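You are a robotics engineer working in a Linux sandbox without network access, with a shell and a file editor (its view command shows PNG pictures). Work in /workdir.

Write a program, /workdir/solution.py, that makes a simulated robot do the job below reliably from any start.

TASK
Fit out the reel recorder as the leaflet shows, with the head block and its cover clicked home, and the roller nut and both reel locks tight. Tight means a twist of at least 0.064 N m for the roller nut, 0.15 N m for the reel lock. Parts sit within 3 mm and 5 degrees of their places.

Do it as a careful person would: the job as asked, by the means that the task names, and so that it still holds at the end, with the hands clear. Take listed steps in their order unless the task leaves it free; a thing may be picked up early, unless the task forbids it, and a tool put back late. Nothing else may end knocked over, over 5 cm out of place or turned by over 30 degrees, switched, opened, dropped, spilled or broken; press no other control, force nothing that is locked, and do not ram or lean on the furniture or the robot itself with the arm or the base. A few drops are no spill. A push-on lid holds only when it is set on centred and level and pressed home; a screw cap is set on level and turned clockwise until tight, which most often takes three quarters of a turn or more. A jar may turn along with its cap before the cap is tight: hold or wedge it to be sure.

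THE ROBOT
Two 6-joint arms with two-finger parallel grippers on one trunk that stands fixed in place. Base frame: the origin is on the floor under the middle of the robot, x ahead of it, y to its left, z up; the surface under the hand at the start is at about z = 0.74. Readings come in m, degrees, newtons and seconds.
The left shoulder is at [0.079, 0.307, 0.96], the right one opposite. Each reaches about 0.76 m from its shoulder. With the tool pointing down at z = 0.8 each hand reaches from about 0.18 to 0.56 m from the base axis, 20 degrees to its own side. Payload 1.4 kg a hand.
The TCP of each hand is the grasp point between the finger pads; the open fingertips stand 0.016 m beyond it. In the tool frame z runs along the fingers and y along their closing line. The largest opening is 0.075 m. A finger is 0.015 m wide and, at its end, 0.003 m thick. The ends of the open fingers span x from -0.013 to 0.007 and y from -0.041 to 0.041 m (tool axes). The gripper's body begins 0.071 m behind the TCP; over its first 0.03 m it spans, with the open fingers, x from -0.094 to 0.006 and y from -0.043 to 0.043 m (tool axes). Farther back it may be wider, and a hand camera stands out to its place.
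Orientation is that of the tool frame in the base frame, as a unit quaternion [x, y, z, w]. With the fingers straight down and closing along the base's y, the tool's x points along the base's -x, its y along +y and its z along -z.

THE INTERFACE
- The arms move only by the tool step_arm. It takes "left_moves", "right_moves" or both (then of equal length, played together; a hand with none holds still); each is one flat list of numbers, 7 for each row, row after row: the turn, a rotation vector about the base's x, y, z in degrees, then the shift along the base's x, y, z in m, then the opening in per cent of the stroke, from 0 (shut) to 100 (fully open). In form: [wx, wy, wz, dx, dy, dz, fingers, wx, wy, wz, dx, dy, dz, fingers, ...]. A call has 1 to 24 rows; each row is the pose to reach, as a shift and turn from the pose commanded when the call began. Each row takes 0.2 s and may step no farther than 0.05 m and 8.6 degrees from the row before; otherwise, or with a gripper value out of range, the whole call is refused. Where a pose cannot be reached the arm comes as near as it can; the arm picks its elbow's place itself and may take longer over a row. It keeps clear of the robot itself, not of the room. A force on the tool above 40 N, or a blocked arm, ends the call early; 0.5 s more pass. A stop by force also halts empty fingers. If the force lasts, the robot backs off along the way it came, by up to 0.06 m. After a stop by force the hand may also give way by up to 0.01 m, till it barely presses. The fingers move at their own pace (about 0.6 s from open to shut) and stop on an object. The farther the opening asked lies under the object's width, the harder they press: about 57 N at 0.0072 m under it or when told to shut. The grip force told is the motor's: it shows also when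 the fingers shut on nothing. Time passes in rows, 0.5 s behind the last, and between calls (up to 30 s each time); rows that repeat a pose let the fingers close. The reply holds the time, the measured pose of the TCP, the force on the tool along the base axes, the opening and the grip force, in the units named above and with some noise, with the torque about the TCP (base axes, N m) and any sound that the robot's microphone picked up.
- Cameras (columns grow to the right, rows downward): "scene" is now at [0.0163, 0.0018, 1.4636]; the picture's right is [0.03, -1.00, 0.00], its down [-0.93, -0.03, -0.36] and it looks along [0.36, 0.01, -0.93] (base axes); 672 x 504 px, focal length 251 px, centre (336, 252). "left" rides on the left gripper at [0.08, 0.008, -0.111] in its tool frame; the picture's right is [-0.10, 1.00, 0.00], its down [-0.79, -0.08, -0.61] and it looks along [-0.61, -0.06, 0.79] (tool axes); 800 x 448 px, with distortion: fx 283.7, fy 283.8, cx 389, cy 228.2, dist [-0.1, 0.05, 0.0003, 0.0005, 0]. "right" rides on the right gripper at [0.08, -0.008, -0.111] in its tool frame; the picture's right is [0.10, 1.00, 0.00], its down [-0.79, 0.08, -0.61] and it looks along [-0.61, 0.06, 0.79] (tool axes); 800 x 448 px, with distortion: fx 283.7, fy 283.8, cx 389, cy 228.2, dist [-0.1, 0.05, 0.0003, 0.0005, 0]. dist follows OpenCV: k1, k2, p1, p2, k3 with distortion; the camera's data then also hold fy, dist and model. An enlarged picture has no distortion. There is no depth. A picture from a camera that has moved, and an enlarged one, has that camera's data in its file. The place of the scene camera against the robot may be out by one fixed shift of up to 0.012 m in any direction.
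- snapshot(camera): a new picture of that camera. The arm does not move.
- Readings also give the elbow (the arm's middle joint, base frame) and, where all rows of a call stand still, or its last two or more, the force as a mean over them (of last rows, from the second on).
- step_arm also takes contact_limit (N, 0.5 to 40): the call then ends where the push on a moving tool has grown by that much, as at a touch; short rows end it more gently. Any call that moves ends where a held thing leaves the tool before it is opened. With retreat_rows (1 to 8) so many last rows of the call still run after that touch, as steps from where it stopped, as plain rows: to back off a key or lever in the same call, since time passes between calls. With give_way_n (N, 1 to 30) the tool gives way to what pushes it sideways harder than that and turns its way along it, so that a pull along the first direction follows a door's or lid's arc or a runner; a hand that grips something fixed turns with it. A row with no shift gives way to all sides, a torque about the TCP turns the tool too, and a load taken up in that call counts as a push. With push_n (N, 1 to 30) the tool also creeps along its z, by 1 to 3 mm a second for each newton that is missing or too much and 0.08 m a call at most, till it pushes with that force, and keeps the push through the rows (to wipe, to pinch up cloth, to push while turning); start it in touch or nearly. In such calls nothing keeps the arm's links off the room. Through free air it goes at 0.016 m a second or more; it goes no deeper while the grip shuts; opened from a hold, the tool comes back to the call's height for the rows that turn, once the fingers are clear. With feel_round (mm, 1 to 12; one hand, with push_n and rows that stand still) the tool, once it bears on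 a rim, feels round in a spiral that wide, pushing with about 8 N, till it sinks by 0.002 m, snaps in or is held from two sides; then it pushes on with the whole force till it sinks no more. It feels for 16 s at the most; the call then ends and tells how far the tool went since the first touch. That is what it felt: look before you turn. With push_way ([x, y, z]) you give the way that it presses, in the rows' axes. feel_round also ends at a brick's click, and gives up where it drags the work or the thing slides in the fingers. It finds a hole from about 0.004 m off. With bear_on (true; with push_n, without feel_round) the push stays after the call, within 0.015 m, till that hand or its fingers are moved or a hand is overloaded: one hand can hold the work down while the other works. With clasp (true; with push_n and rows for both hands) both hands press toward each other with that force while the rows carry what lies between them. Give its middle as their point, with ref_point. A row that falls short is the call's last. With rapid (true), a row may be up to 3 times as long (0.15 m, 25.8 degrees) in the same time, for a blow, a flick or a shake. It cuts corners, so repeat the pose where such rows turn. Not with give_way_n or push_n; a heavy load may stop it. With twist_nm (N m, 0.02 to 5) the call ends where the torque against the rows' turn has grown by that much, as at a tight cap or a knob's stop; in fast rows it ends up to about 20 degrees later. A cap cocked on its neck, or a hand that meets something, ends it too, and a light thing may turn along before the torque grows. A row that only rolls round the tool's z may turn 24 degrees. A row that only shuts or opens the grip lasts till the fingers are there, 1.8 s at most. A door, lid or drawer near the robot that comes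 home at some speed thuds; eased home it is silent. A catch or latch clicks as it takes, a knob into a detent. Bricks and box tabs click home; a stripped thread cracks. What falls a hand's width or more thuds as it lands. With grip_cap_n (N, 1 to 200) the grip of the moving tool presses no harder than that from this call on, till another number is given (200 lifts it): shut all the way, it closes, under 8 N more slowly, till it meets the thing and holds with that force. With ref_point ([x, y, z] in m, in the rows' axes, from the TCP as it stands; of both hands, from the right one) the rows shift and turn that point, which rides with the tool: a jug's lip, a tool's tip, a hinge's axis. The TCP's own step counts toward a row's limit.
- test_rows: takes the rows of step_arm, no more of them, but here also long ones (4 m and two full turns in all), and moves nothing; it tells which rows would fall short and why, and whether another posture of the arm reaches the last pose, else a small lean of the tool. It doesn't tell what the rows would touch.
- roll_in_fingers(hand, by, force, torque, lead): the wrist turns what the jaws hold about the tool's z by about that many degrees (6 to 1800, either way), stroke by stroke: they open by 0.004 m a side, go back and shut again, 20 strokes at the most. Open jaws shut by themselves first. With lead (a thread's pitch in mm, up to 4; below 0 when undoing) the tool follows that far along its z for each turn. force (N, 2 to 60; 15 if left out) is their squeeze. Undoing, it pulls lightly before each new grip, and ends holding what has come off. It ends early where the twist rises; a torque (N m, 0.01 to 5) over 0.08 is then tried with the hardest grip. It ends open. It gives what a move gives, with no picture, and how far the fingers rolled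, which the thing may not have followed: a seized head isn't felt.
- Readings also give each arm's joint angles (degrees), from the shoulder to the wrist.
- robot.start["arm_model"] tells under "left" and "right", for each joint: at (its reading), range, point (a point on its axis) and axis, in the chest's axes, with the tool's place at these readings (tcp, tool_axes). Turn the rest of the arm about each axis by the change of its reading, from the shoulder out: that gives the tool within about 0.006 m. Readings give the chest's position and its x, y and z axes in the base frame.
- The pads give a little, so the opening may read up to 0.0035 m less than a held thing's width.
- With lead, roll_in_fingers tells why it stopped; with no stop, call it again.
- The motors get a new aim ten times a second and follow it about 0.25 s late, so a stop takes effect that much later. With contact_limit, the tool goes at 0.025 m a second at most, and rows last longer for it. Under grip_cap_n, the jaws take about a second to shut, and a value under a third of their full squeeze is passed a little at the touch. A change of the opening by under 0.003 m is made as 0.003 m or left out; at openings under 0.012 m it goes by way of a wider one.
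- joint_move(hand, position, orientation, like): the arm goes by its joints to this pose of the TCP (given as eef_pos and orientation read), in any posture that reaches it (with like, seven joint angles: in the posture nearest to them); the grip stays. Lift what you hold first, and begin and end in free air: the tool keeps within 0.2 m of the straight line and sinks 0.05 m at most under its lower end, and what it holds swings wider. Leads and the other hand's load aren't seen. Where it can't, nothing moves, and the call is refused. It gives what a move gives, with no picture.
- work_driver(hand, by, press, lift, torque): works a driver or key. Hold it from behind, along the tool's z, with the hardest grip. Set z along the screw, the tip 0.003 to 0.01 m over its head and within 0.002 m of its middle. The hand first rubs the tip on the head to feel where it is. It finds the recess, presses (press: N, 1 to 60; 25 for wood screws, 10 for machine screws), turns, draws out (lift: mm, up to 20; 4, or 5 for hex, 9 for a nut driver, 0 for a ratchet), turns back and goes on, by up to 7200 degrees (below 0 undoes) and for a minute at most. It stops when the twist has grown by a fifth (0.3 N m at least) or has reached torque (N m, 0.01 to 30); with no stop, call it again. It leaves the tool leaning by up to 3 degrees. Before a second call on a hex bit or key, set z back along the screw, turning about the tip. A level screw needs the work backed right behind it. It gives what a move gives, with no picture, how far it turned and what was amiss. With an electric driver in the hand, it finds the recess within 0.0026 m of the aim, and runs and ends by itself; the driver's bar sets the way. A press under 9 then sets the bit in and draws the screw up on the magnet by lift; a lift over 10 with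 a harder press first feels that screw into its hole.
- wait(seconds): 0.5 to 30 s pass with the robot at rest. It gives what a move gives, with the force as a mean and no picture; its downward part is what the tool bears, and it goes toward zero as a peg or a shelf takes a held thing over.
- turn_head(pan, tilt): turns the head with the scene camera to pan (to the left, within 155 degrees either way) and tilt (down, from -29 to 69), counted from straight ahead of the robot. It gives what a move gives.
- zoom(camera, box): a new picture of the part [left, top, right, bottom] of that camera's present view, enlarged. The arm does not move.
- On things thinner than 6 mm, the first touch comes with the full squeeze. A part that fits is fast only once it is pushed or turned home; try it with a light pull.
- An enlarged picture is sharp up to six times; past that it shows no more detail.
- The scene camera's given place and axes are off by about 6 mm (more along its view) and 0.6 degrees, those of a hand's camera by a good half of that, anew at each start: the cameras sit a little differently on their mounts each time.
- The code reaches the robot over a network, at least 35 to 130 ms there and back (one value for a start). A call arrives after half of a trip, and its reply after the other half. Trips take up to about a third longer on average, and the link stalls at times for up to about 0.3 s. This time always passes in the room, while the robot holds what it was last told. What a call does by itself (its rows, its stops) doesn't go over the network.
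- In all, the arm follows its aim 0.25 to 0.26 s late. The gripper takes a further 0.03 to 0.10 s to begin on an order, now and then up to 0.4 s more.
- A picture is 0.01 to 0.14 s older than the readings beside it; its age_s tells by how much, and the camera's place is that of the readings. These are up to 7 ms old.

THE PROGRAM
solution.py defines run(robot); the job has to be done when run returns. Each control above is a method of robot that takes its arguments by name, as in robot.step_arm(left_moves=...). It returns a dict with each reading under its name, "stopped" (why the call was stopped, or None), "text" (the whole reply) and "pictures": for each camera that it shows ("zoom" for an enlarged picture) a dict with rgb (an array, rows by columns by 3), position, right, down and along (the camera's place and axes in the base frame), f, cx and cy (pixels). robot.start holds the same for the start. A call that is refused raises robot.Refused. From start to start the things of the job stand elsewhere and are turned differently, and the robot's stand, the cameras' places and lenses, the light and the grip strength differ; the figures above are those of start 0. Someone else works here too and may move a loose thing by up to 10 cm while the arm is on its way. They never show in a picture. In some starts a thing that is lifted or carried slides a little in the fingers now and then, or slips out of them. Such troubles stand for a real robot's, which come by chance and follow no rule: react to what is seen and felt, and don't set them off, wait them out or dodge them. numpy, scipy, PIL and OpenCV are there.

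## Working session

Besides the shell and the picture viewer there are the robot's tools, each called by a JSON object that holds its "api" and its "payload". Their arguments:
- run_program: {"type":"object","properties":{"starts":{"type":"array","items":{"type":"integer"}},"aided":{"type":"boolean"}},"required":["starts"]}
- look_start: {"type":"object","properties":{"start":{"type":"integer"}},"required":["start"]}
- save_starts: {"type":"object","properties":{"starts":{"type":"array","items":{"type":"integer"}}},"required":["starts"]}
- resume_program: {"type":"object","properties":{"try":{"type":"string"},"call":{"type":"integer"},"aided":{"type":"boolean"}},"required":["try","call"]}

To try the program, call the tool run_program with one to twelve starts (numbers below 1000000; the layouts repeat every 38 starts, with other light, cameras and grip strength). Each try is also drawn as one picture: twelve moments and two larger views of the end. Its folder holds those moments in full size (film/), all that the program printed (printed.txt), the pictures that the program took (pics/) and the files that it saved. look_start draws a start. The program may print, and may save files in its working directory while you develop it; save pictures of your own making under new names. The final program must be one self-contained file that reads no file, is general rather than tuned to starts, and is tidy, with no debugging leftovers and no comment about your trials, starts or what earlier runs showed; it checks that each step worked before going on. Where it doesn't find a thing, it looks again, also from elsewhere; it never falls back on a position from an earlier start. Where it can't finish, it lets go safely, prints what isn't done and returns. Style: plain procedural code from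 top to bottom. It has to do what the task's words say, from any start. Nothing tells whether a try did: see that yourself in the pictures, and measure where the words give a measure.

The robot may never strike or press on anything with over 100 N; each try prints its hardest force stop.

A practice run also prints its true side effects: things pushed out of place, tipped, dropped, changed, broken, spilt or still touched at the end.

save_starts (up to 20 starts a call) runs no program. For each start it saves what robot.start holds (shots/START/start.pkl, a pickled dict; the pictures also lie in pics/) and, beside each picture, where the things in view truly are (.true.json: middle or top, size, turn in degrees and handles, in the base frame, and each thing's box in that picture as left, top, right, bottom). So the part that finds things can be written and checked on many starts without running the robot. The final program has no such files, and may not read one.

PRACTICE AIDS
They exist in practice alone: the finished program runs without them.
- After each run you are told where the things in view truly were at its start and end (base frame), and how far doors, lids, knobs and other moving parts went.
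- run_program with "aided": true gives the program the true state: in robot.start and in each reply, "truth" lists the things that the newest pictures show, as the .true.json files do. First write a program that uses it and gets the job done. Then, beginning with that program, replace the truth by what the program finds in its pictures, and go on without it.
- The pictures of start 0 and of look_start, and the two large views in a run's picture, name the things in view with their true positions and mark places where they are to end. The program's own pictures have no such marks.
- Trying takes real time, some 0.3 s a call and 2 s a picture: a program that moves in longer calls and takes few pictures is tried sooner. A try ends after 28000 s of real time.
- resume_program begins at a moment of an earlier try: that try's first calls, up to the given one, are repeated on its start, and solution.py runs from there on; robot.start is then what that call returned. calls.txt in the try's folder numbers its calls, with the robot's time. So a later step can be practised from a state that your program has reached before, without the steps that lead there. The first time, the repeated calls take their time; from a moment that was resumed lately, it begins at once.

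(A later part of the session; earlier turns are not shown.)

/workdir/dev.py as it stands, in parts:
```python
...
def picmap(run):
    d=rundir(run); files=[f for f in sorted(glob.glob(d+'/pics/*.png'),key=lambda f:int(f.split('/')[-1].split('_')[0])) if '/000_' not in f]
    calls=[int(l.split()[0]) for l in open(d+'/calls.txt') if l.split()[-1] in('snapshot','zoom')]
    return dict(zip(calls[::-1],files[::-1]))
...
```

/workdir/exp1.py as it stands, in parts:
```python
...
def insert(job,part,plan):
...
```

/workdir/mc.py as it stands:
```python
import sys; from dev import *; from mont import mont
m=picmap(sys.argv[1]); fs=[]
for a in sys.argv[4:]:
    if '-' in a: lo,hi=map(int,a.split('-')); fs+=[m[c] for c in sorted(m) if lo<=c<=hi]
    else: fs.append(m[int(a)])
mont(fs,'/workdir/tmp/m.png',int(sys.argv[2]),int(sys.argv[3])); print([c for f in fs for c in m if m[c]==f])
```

```bash
cd /workdir && grep -h -E 'out of reach|stopped|Stopped' runs/0*/log.txt | cut -c1-420 | sed 's/lag.*op//' | head -30; grep -n -E '^travel' runs/010_start13/log.txt | tail -12
```

```text
[100 t157 l send2] p [283.47  44.17 837.6 ] ped in row 2 (left hand): it sank and bears again, or is held from two sides; the commanded pose is no
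[100 t157 l felt0] p [283.47  44.17 837.6 ] ped in row 2 (left hand): it sank and bears again, or is held from two sides; the commanded pose is now the measured one
[527 t725 l rolled0] p [351.03 170.28 833.08] ped: the grip shut on nothing
stopped: the grip shut on nothing
[529 t727 l rolled0] p [351.05 170.71 833.07] ped: the jaws are shut, and hold nothing
stopped: the jaws are shut, and hold nothing
[531 t729 l rolled0] p [350.94 170.   833.08] ped: the jaws are shut, and hold nothing
stopped: the jaws are shut, and hold nothing
[39 t68 r send3] p [ 218.68 -448.65  756.98] ped in row 2 (right hand): the held thing left the tool; the commanded pose is now the measured one
[163 t229 l opened0] p [466.67 -33.14 855.06]  33.8  left hand out of reach, approached as far as the arm can: row 1 (row 1: the arm can't take that pose from this posture; short by 0.0 m and 4.0 degrees) left joints allow a turn about the tool's z of: [140.0, -100.0]
[294 t417 l press 200] p [315.22 -31.06 834.23]  25.3  left hand out of reach, approached as far as the arm can: row 3 (row 3: the arm would meet the robot's body; short by 0.011 m and 1.0 degrees) left joints allow a turn about the tool's z of: [150.0, -60.0]
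[295 t418 l press 300] p [315.33 -31.06 834.22]  25.3  left hand out of reach, approached as far as the arm can: row 1 (row 1: the arm would meet the robot's body; short by 0.01 m and 1.0 degrees) left joints allow a turn about the tool's z of: [150.0, -60.0]
64:travel right 0.17 0 0.01 [56.02 23.62 86.54 71.8  -1.23 -1.47]
164:travel right 0 0 0.0 [-77.11  -1.56  90.56  93.2   -0.56  -0.07]
167:travel left 0 0 0.005 [10.66 67.13 28.23 52.87  1.28 -1.34]
193:travel left 0.17 0 0.01 [-41.05  41.17  60.17  47.76  -3.59  -9.24]
321:travel left 0.17 0 0.01 [ 6.76 44.56 68.37 65.13  1.29 96.43]
372:travel left 0.17 0 0.01 [-49.57  39.96  60.15  74.22  -1.5  -49.52]
606:travel left 0 0 0.005 [73.85 -1.55 89.6  89.99  1.33 -1.53]
609:travel right 0 0 0.005 [-24.96  21.1  105.4   55.71  -0.57  47.79]
628:travel right 0.17 0 0.01 [38.72 32.41 71.3  78.6  -1.98 40.7 ]
726:travel right 0 0 0.0 [-76.93  -1.51  90.54  93.22  -0.56  -0.24]
729:travel left 0 0 0.005 [ 6.73 63.   32.64 70.46  2.54  4.14]
780:travel left 0.17 0 0.01 [-46.29  64.94  10.    91.53   4.54  13.75]
```

View /workdir/tmp/m.png

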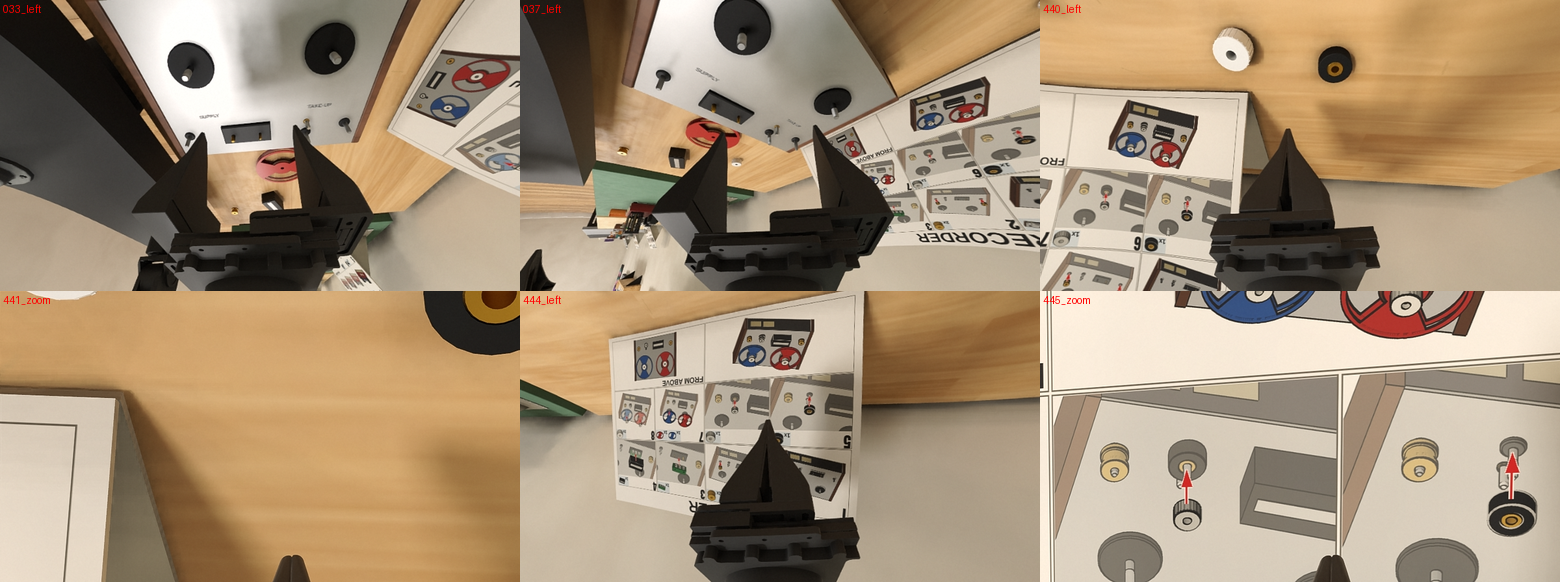

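```bash
cd /workdir && sed -n 160,325p runs/010_start13/log.txt | grep -E '^\[|travel' | cut -c1-200 | awk 'NR<=24 || NR>=48'
```

```text
travel right 0 0 0.0 [-77.11  -1.56  90.56  93.2   -0.56  -0.07]
[90 t129 r send12] p [ 321.79 -361.16  939.19] lag [-0.39 -1.19  0.67  0.78  0.48 -0.26] F [4.3, -1.1, 0.6] op 12.0  
[91 t132 r send12] p [ 116.87 -505.91  985.98] lag [-0.59 -0.64 -0.88  0.6   0.45 -0.58] F [1.8, 0.5, -2.9] op 12.0  
travel left 0 0 0.005 [10.66 67.13 28.23 52.87  1.28 -1.34]
[92 t135 l send12] p [448.19 574.91 896.86] lag [ 0.08  0.17 -0.8  -1.53  0.44 -0.62] F [-8.4, -6.4, -2.9] op 40.0  
[93 t138 l send11] p [641.   416.06 802.65] lag [ 0.18 -0.42  1.61 -2.78  0.47 -0.5 ] F [-13.2, -2.4, 0.2] op 40.0  
[97 t141 l send5] p [632.01 437.45 773.44] lag [ 0.41 -3.79  3.58 -3.1   0.98  0.29] F [13.6, 2.6, -2.2] op 40.0  
[98 t142 l send5] p [640.   437.67 786.74] lag [ 0.18 -2.29  2.08 -0.87  0.08 -1.04] F [2.5, 0.6, -2.0] op 40.0  
[99 t144 l send5] p [637.27 438.53 785.29] lag [ 0.07 -0.53  2.32 -1.12 -0.28 -0.95] F [-0.4, 0.6, 1.6] op 40.0  
[100 t146 l send5] p [635.71 437.39 780.93] lag [ 0.02 -2.89  3.1  -2.36 -0.06 -0.87] F [11.0, 3.6, 0.6] op 40.0  
[103 t148 l send6] p [635.17 438.5  764.64] lag [ 0.41 -2.89  3.23 -2.73  0.9  -0.03] F [11.5, 2.6, -0.9] op 40.0  
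[104 t150 l send3] p [633.95 437.56 761.66] lag [ 0.41 -2.83  2.45 -2.15  0.69 -0.01] F [6.1, 0.9, -0.3] op 21.9 {'grip_cap_n': 30} left joints allow a turn about the tool's z of: [120.0, -120.0]
[105 t151 l gripped0] p [633.94 437.57 761.65] lag [ 0.41 -2.82  2.43 -2.13  0.7  -0.01] F [5.9, 2.4, 0.6] op 21.9  
[106 t152 l send5] p [632.35 437.15 783.88] lag [ 0.4  -3.76  1.53 -1.2   0.7  -0.97] F [-2.2, -0.4, -3.8] op 21.9  
travel left 0.17 0 0.01 [-41.05  41.17  60.17  47.76  -3.59  -9.24]
[110 t157 l send13] p [586.34 159.58 899.44] lag [ 0.29 -3.34  2.04 -2.4  -0.38 -0.8 ] F [12.1, -4.0, 0.7] op 21.9  
[111 t160 l send12] p [458.54 -27.08 871.63] lag [ 0.22 -0.18  2.   -2.15 -0.29 -0.69] F [0.4, -0.5, 2.8] op 21.9  
[115 t163 l send5] p [460.77 -27.43 857.46] lag [ 0.53 -2.33  1.91 -2.11  0.61 -0.69] F [5.6, -6.5, 0.6] op 21.9  
[116 t165 l send5] p [462.58 -28.17 858.45] lag [ 0.13 -0.22  0.06 -0.92 -0.63 -0.82] F [-7.0, 6.5, -1.4] op 21.9  
[117 t166 l send6] p [462.23 -27.23 858.8 ] lag [ 0.1  -0.21  0.13 -0.61 -0.53 -0.94] F [-8.7, 8.0, -1.7] op 21.9  
[118 t168 l send5] p [462.74 -27.32 859.21] lag [ 0.02 -0.17 -0.04 -0.98 -0.    0.43] F [-8.4, 7.1, -2.0] op 21.9  
[119 t170 l send5] p [464.1  -29.02 860.88] lag [ 0.04 -0.22  0.24 -0.97 -0.02  0.  ] F [-8.1, 7.6, -1.0] op 21.9  
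[120 t171 l send5] p [464.5  -28.79 854.22] lag [-0.01  0.25  0.58 -0.34 -0.09  0.46] F [-7.8, 7.3, -0.1] op 21.9  
[121 t173 l send5] p [462.   -26.34 855.65] lag [-0.03 -2.04  0.29 -0.3  -0.   -0.01] F [-3.0, 2.5, -3.0] op 21.9  
[151 t214 l send6] p [462.01 -28.24 856.28] lag [-0.01 -2.31  0.24 -0.54 -0.39 -0.81] F [0.6, 1.1, -2.1] op 21.9  
[152 t216 l send5] p [462.77 -29.96 859.52] lag [-0.02 -2.36  0.69 -0.64 -0.09 -0.98] F [-0.3, 1.7, -2.7] op 21.9  
[153 t218 l send5] p [462.49 -29.88 860.84] lag [ 0.01 -1.81  0.22 -0.51 -0.02  0.01] F [-1.6, 0.7, -1.6] op 21.9  
[156 t220 l send8] p [464.12 -31.33 853.45] lag [-0.01  1.01  0.9  -0.39  0.02  0.08] F [-7.7, 6.1, 1.4] op 21.9  
[156 t220 l dipped0] p [464.12 -31.33 853.45] lag [-0.01  1.01  0.9  -0.39  0.02  0.08] F [-7.7, 6.1, 1.4] op 21.9  left joints allow a turn about the tool's z of: [140.0, -100.0]
[157 t222 l send6] p [463.62 -31.85 852.32] lag [ 0.05  2.22  2.22  0.62  0.3  -0.05] F [-5.7, 5.2, 8.0] op 21.9  
[157 t222 l pressed0] p [463.62 -31.85 852.32] lag [ 0.05  2.22  2.22  0.62  0.3  -0.05] F [-5.7, 5.2, 8.0] op 21.9  left joints allow a turn about the tool's z of: [140.0, -100.0]
[158 t224 l send9] p [465.94 -33.43 854.6 ] lag [-0.06 -0.41  3.15 -2.96 -0.31  0.14] F [5.3, -4.5, 6.6] op 21.9  
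[158 t224 l down0] p [465.94 -33.43 854.6 ] lag [-0.06 -0.41  3.15 -2.96 -0.31  0.14] F [5.3, -4.5, 6.6] op 21.9  left joints allow a turn about the tool's z of: [140.0, -100.0]
[159 t226 l send6] p [465.27 -33.24 852.92] lag [ 0.02  2.11  1.37  1.17  0.29 -0.09] F [-8.2, 7.7, 4.9] op 21.9  
[159 t226 l press 30] p [465.27 -33.24 852.92] lag [ 0.02  2.11  1.37  1.17  0.29 -0.09] F [-8.2, 7.7, 4.9] op 21.9  left joints allow a turn about the tool's z of: [140.0, -100.0]
[160 t228 l send6] p [465.79 -33.35 853.37] lag [-0.    1.28  1.55 -0.24  0.15 -0.15] F [-8.4, 7.4, 4.0] op 21.9  
[163 t229 l send3] p [466.67 -33.14 855.06] lag [-0.08  1.4   1.68 -0.33  0.2  -0.09] F [1.4, -1.8, 1.6] op 33.8  
[163 t229 l opened0] p [466.67 -33.14 855.06] lag [-0.08  1.4   1.68 -0.33  0.2  -0.09] F [1.4, -1.8, 1.6] op 33.8  left hand out of reach, approached as far as the arm can: row 1 (row 1: the arm can'
[164 t232 l send8] p [466.97 -33.11 881.75] lag [-0.01  0.47 -7.12  7.56  0.03 -0.01] F [-0.3, 0.2, -4.5] op 33.8  
[165 t233 l lifted0] p [466.97 -33.21 881.94] lag [-0.01  0.49 -7.11  7.55  0.03 -0.01] F [0.1, 0.8, -3.5] op 33.8  
travel left 0.17 0 0.01 [ 6.76 44.56 68.37 65.13  1.29 96.43]
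[169 t238 l send22] p [489.48 406.09 802.59] lag [-0.96  0.14  1.57 -1.52 -2.07 -0.33] F [1.3, 0.0, 2.3] op 43.9  
```

```bash
cd /workdir && sed -n 1,63p runs/010_start13/log.txt | grep -E '^\[|travel' | cut -c1-200; grep -E '^\[.* l send' runs/010_start10/log.txt | awk 'NR%25==1' | cut -c1-150
```

```text
travel left 0 0 0.005 [75.   -1.76 90.28 91.48 -0.   -0.  ]
[1 t4 l send15] p [118.12 512.7  991.81] lag [ 0.5  -0.81  0.86 -0.14  0.63 -0.1 ] F [1.6, 5.1, 2.5] op 75.0  
travel right 0 0 0.005 [48.25 42.58 46.06 91.35  0.    0.  ]
[2 t7 r send14] p [330.5   4.1 919.1] lag [ 0.25  1.42 -1.44 -0.11  0.72 -0.52] F [-7.9, -7.7, -2.1] op 75.0  
travel right 0 0 0.005 [ 53.51  23.01  77.06  81.98  -0.39 -54.22]
[5 t12 r send13] p [291.91 -40.73 919.84] lag [ 0.36 -1.6   0.98 -0.76 -0.66 -0.72] F [4.6, 6.4, 1.9] op 75.0  
travel right 0 0 0.005 [46.04 31.18 64.08 80.3   7.   47.5 ]
[8 t18 r send20] p [330.22   3.35 918.98] lag [-0.27  1.   -1.01 -0.63  0.82  0.65] F [-6.6, -6.5, -1.7] op 75.0  
travel right 0 0 0.005 [47.44 11.4  93.32 52.43 -0.49 -0.54]
[11 t22 r send12] p [311.34 -19.17 920.95] lag [ 0.25 -1.14  0.83 -0.92 -0.86 -0.45] F [5.3, 4.9, 1.1] op 75.0  
travel right 0 0 0.005 [-75.65  -1.42  90.35  93.28  -0.54   0.08]
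[14 t27 r send12] p [ 350.59 -378.13  952.35] lag [-0.53 -0.96 -1.06  1.28 -0.82 -0.53] F [0.3, 0.9, -3.7] op 75.0  
[15 t30 r send12] p [ 117.72 -511.65  990.02] lag [-0.39 -0.76 -1.12  0.72 -0.65 -0.31] F [1.5, 1.3, -3.2] op 75.0  
travel left 0 0 0.005 [-42.52  33.84  60.46  85.7   -0.    -0.  ]
[16 t33 l send12] p [378.6 308.8 956.4] lag [-0.48  1.11 -1.58 -0.19 -0.6   0.38] F [-7.5, -1.1, -3.5] op 75.0  
[17 t36 l send11] p [332.5  43.9 918.8] lag [ 0.01  1.23 -1.35 -0.26 -0.29  0.65] F [-6.2, 6.4, -1.5] op 75.0  
travel left 0 0 0.005 [-36.98  15.61  86.71  76.2    1.41 -54.71]
[20 t40 l send13] p [292.25  86.58 920.67] lag [ 0.46 -1.2   0.78 -0.6   0.71 -0.54] F [3.9, -4.9, 1.3] op 75.0  
travel left 0 0 0.005 [-45.15  23.96  74.04  73.95   8.78  46.49]
[23 t47 l send20] p [335.75  48.1  919.17] lag [-0.4   1.12 -1.25 -0.45  0.56  0.55] F [-4.3, 4.7, -1.2] op 75.0  
travel left 0 0 0.005 [-43.69   4.62 100.41  48.28   1.42  -1.43]
[26 t51 l send12] p [314.05  67.53 920.29] lag [ 0.15 -1.16  0.83 -0.91 -0.88 -0.7 ] F [3.3, -4.8, 1.4] op 75.0  
travel left 0 0 0.005 [73.96 -0.95 88.86 90.32  1.36 -1.19]
[29 t56 l send12] p [318.46 406.65 951.96] lag [ 0.32 -0.8  -1.28  1.38 -0.31 -0.6 ] F [-0.6, 0.7, -4.0] op 75.0  
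[30 t58 l send11] p [113.93 512.94 990.45] lag [ 0.33 -0.82 -0.97  0.58  0.29 -0.26] F [0.9, -1.6, -3.7] op 75.0  
travel right 0 0 0.005 [-46.15   9.51 123.85  48.84  -0.57  -4.22]
[31 t61 r send11] p [ 202.92 -443.88  808.2 ] lag [ 0.67  0.65  0.69 -0.65  0.67 -0.39] F [-1.0, -1.7, 2.1] op 40.0  
[35 t64 r send5] p [ 223.86 -448.51  777.42] lag [ 0.25  0.85 -0.77 -0.72 -0.48  0.29] F [-4.3, 2.7, 1.5] op 40.0  
[38 t66 r send6] p [ 218.97 -448.61  758.19] lag [-0.38  0.99  0.44 -0.65  0.53 -0.56] F [1.3, 0.2, 3.1] op 40.0  
[39 t68 r send3] p [ 218.68 -448.65  756.98] lag [-0.35  0.73  0.4  -0.38  0.55 -0.35] F [0.1, -0.4, -0.8] op 0.0 {'grip_cap_n': 30} right joints allow a turn about the tool's z of: [100.0, -120.0] st
[40 t69 r gripped0] p [ 218.79 -448.62  756.98] lag [-0.04 -0.    0.01  0.   -0.02 -0.01] F [-0.2, -0.3, 0.1] op 0.0  
[41 t71 r send5] p [ 220.9  -450.34  789.31] lag [-0.32 -0.95 -0.87  0.65 -0.62  0.43] F [0.5, 1.1, -4.3] op 0.0  
[1 t4 l send15] p [116.8  513.21 990.8 ] lag [ 0.26 -0.79  0.63  0.76  0.62 -0.58] F [2.6, 5.1, 2.1] op 75.0  
[66 t98 l send5] p [524.94 149.96 861.14] lag [ 0.   -0.16 -0.15 -0.02 -0.02  0.48] F [3.2, -0.6, 0.0] op 22.3  
[103 t143 l send6] p [521.87 148.53 836.16] lag [-0.03  2.21  1.09  0.21 -0.19 -0.05] F [8.1, -2.6, 7.6] op 22.1  
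[227 t304 l send3] p [604.39 473.9  764.07] lag [ 0.03  1.22 -2.06  1.28  0.09  0.6 ] F [-7.6, -2.8, -0.2] op 59.6 {'grip_cap_n': 30} left joints allo
[265 t353 l send5] p [439.84 164.6  851.24] lag [-0.04 -0.1  -0.23  0.11  0.91  0.08] F [0.7, 0.6, -0.7] op 59.6  
[304 t405 l send5] p [ 254.55 -286.17  803.92] lag [ 0.23 -1.79 -1.54  0.9   0.58  0.55] F [-0.1, 0.5, -4.0] op 40.5  
[349 t461 l send22] p [310.58 609.59 808.11] lag [-0.22  1.43  0.17 -0.32  0.57  0.34] F [-0.1, 0.6, 2.3] op 47.5  
[394 t513 l send6] p [349.49 176.2  859.32] lag [ 0.05  1.89  1.05 -0.54  0.67 -0.  ] F [0.7, -0.2, 7.6] op 27.9  
[440 t564 l send5] p [307.65 -71.61 767.59] lag [ 0.51  1.52  0.32 -0.39  0.57 -0.36] F [0.1, 0.5, 2.7] op 39.8  
[482 t615 l send5] p [349.99 174.16 864.95] lag [-0.08 -0.13 -0.16 -0.02 -0.01  0.77] F [-1.3, 0.2, -1.2] op 19.5  
[539 t738 l send18] p [270.89 450.74 928.16] lag [-1.81 -1.65 -1.45  0.68 -0.89 -4.19] F [0.1, 0.6, -3.4] op 43.7  
[722 t974 l send5] p [320.15  64.06 861.75] lag [-0.86  0.96 -0.46 -1.02 -1.76 -1.16] F [1.0, -0.3, 5.0] op 44.2  
```

```bash
cd /workdir && python3 mc.py 010_10 3 600 423-433 524-537; grep -E '^\[4(1[6-9]|2[0-9]) ' runs/010_start10/log.txt | cut -c1-150
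```

```text
[424, 425, 429, 430, 431, 525, 526, 528, 530, 532, 536, 537]
[416 t538 l send5] p [350.19 177.35 864.71] lag [-0.06 -0.16 -0.17 -0.03 -0.59 -0.45] F [0.0, -0.1, -0.1] op 27.9  
[419 t540 l send8] p [348.4  178.08 858.68] lag [ 0.04  2.08 -0.05 -0.24 -0.09  0.08] F [-4.4, 1.8, 4.6] op 27.9  
[419 t540 l dipped0] p [348.4  178.08 858.68] lag [ 0.04  2.08 -0.05 -0.24 -0.09  0.08] F [-4.4, 1.8, 4.6] op 27.9  left joints allow a turn about the
[420 t542 l send6] p [347.11 177.64 851.74] lag [0.05 0.99 0.6  0.21 0.48 0.04] F [0.7, -1.6, 1.9] op 27.9  
[420 t542 l pressed0] p [347.11 177.64 851.74] lag [0.05 0.99 0.6  0.21 0.48 0.04] F [0.7, -1.6, 1.9] op 27.9  left joints allow a turn about the tool
[421 t544 l send8] p [348.08 177.86 847.14] lag [ 0.31  2.1   2.31 -4.07  0.83  0.54] F [3.0, -3.3, 12.9] op 27.7  
[421 t544 l down0] p [348.08 177.86 847.14] lag [ 0.31  2.1   2.31 -4.07  0.83  0.54] F [3.0, -3.3, 12.9] op 27.7  left joints allow a turn about the 
[422 t546 l send6] p [347.66 177.65 847.33] lag [ 0.1   1.73  0.93 -0.58  0.57  0.07] F [-0.5, -1.4, 6.7] op 27.7  
[422 t546 l press 30] p [347.66 177.65 847.33] lag [ 0.1   1.73  0.93 -0.58  0.57  0.07] F [-0.5, -1.4, 6.7] op 27.7  left joints allow a turn about t
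[423 t548 l send6] p [347.36 177.86 847.52] lag [ 0.03  1.18  0.5  -0.35  0.26  0.03] F [-3.7, 0.6, 4.3] op 27.7  
[426 t550 l send3] p [346.76 178.34 846.19] lag [ 0.    1.08  0.28 -0.16  0.23 -0.05] F [1.0, 0.6, 2.4] op 39.8  
[426 t550 l opened0] p [346.76 178.34 846.19] lag [ 0.    1.08  0.28 -0.16  0.23 -0.05] F [1.0, 0.6, 2.4] op 39.8  left joints allow a turn about the 
[427 t552 l send7] p [346.73 178.66 881.58] lag [-0.01 -1.11 -1.03  0.67  0.06 -0.06] F [-0.1, 1.0, -4.2] op 39.8  
[428 t553 l lifted0] p [346.41 178.44 881.76] lag [ 0.05 -1.1  -1.01  0.6   0.07 -0.04] F [0.2, 0.0, -4.5] op 39.8  
```

View /workdir/tmp/m.png

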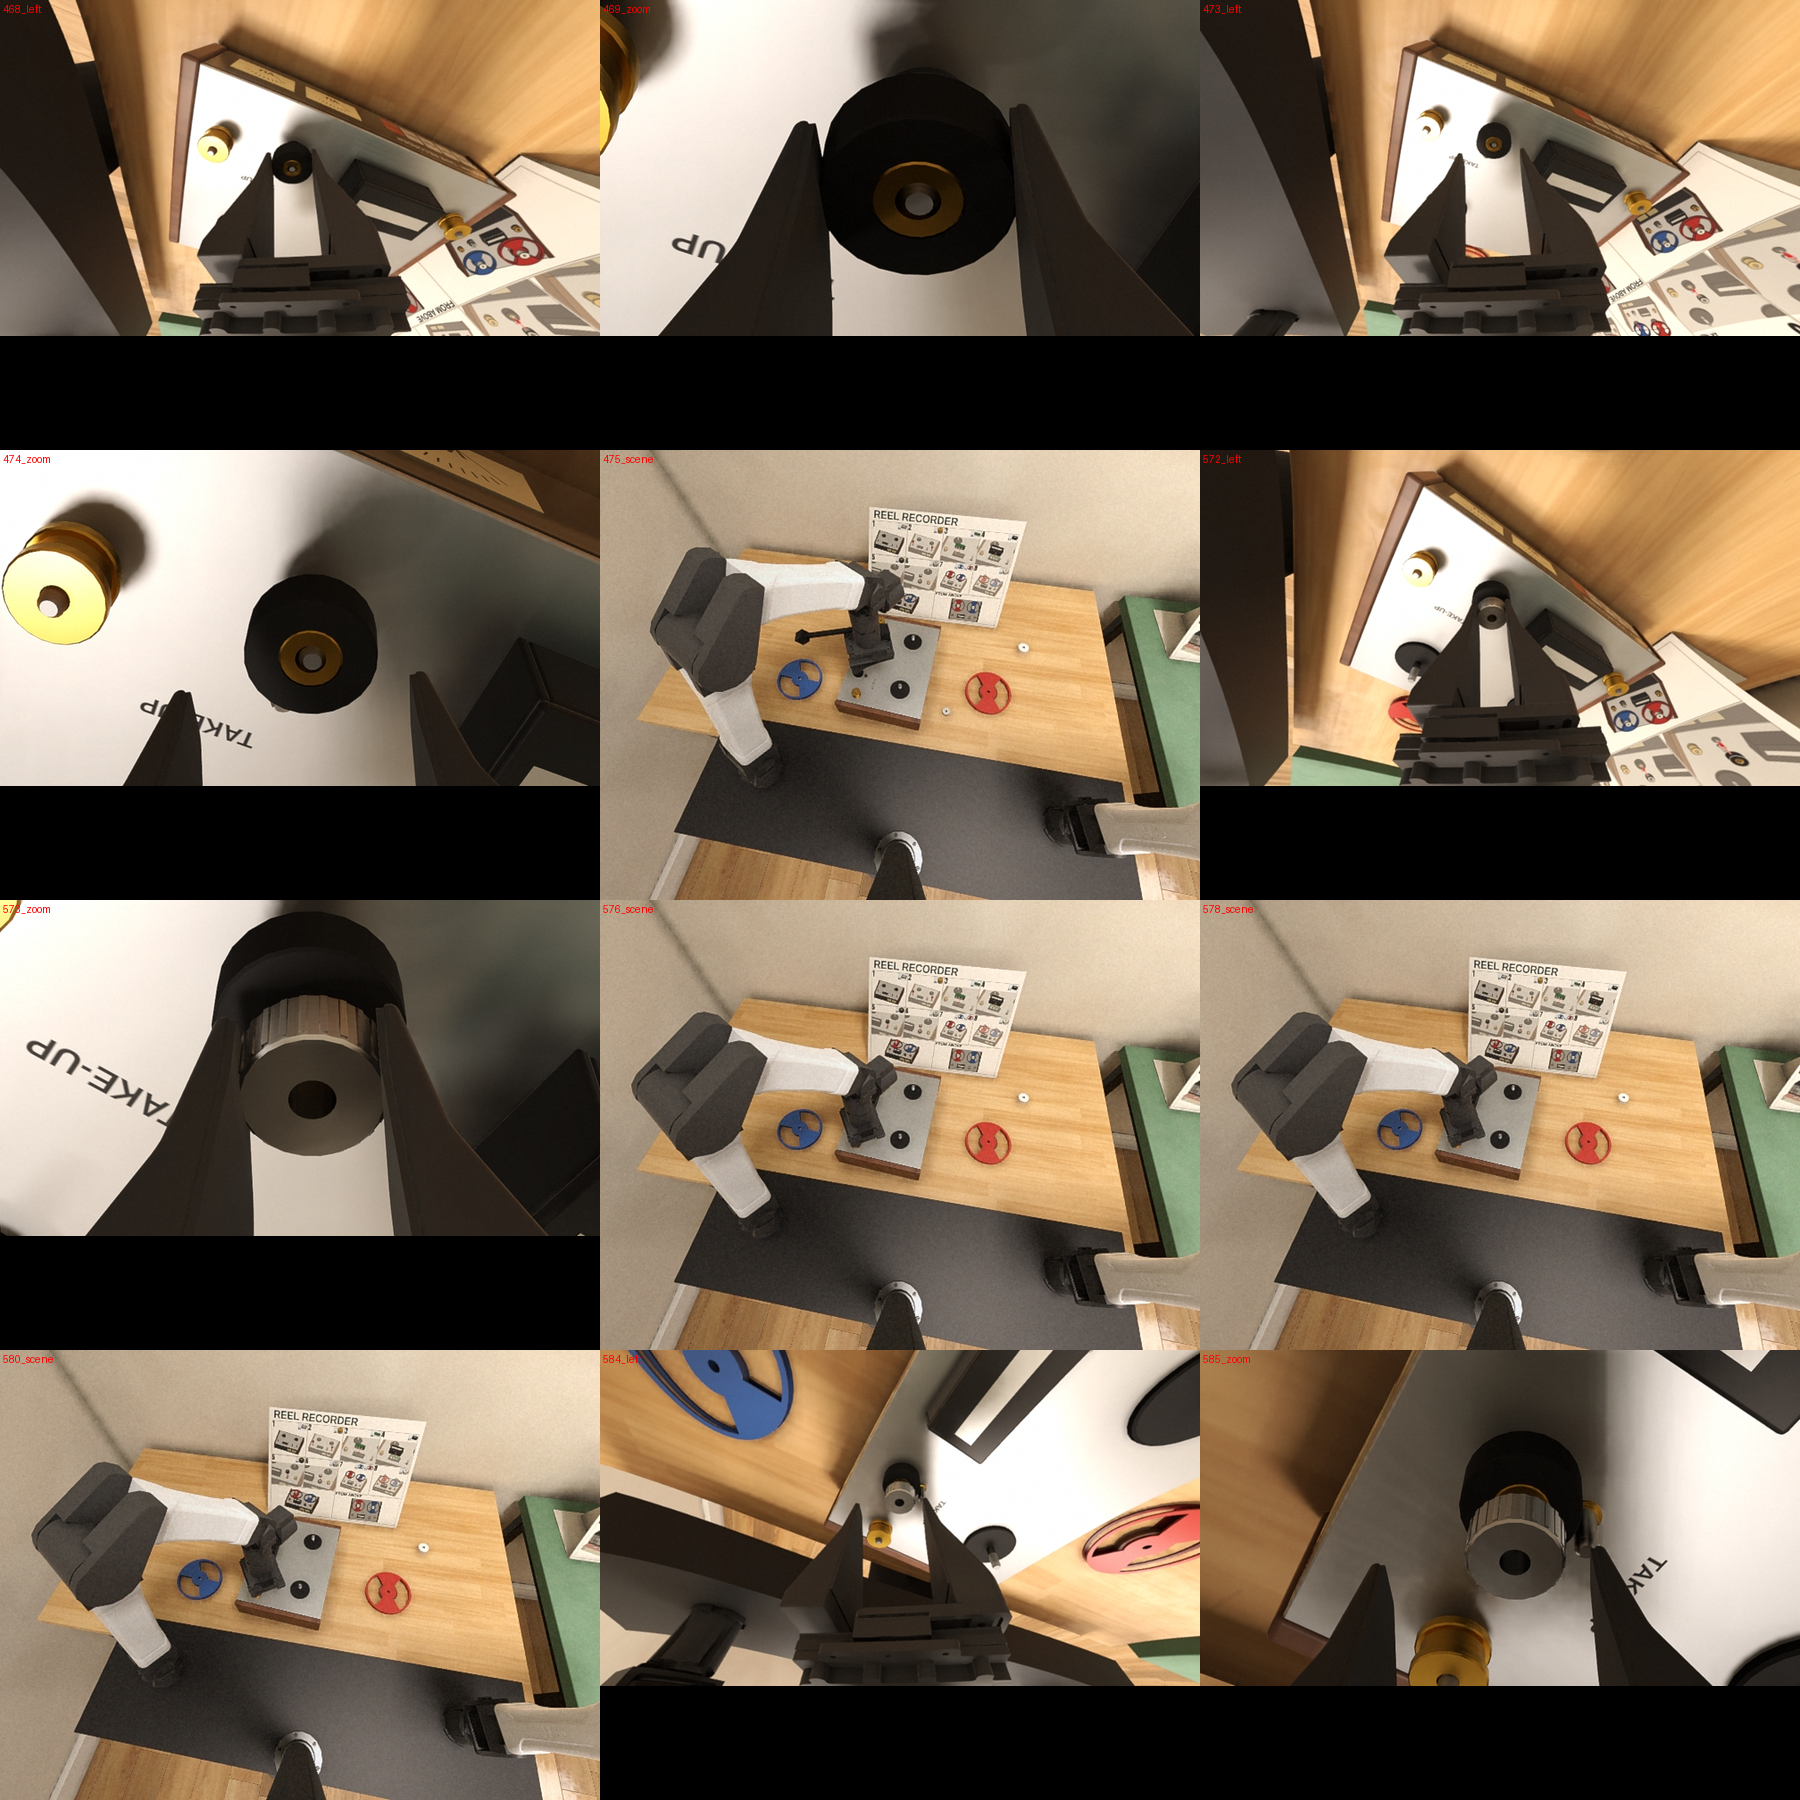

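```bash
cd /workdir && cat > tmp/crop.py <<'E'
import sys; sys.path.insert(0,'/workdir')
from dev import *
m=picmap('010_10')
print([ (c,f.split('/')[-1]) for c,f in m.items() if 195<c<205 or 276<c<286 or 340<c<350 or 360<c<372])
E
python3 tmp/crop.py; python3 mc.py 010_10 2 800 199-200 282-283 346-347 366-367
```

```text
[(368, '410_zoom.png'), (367, '409_left.png'), (363, '404_zoom.png'), (362, '403_left.png'), (348, '389_scene.png'), (347, '388_zoom.png'), (346, '387_left.png'), (342, '383_zoom.png'), (341, '382_left.png'), (284, '322_scene.png'), (283, '321_zoom.png'), (282, '320_left.png'), (278, '316_zoom.png'), (277, '315_left.png'), (201, '233_scene.png'), (200, '232_zoom.png'), (199, '231_right.png')]
[199, 200, 282, 283, 346, 347, 367]
```

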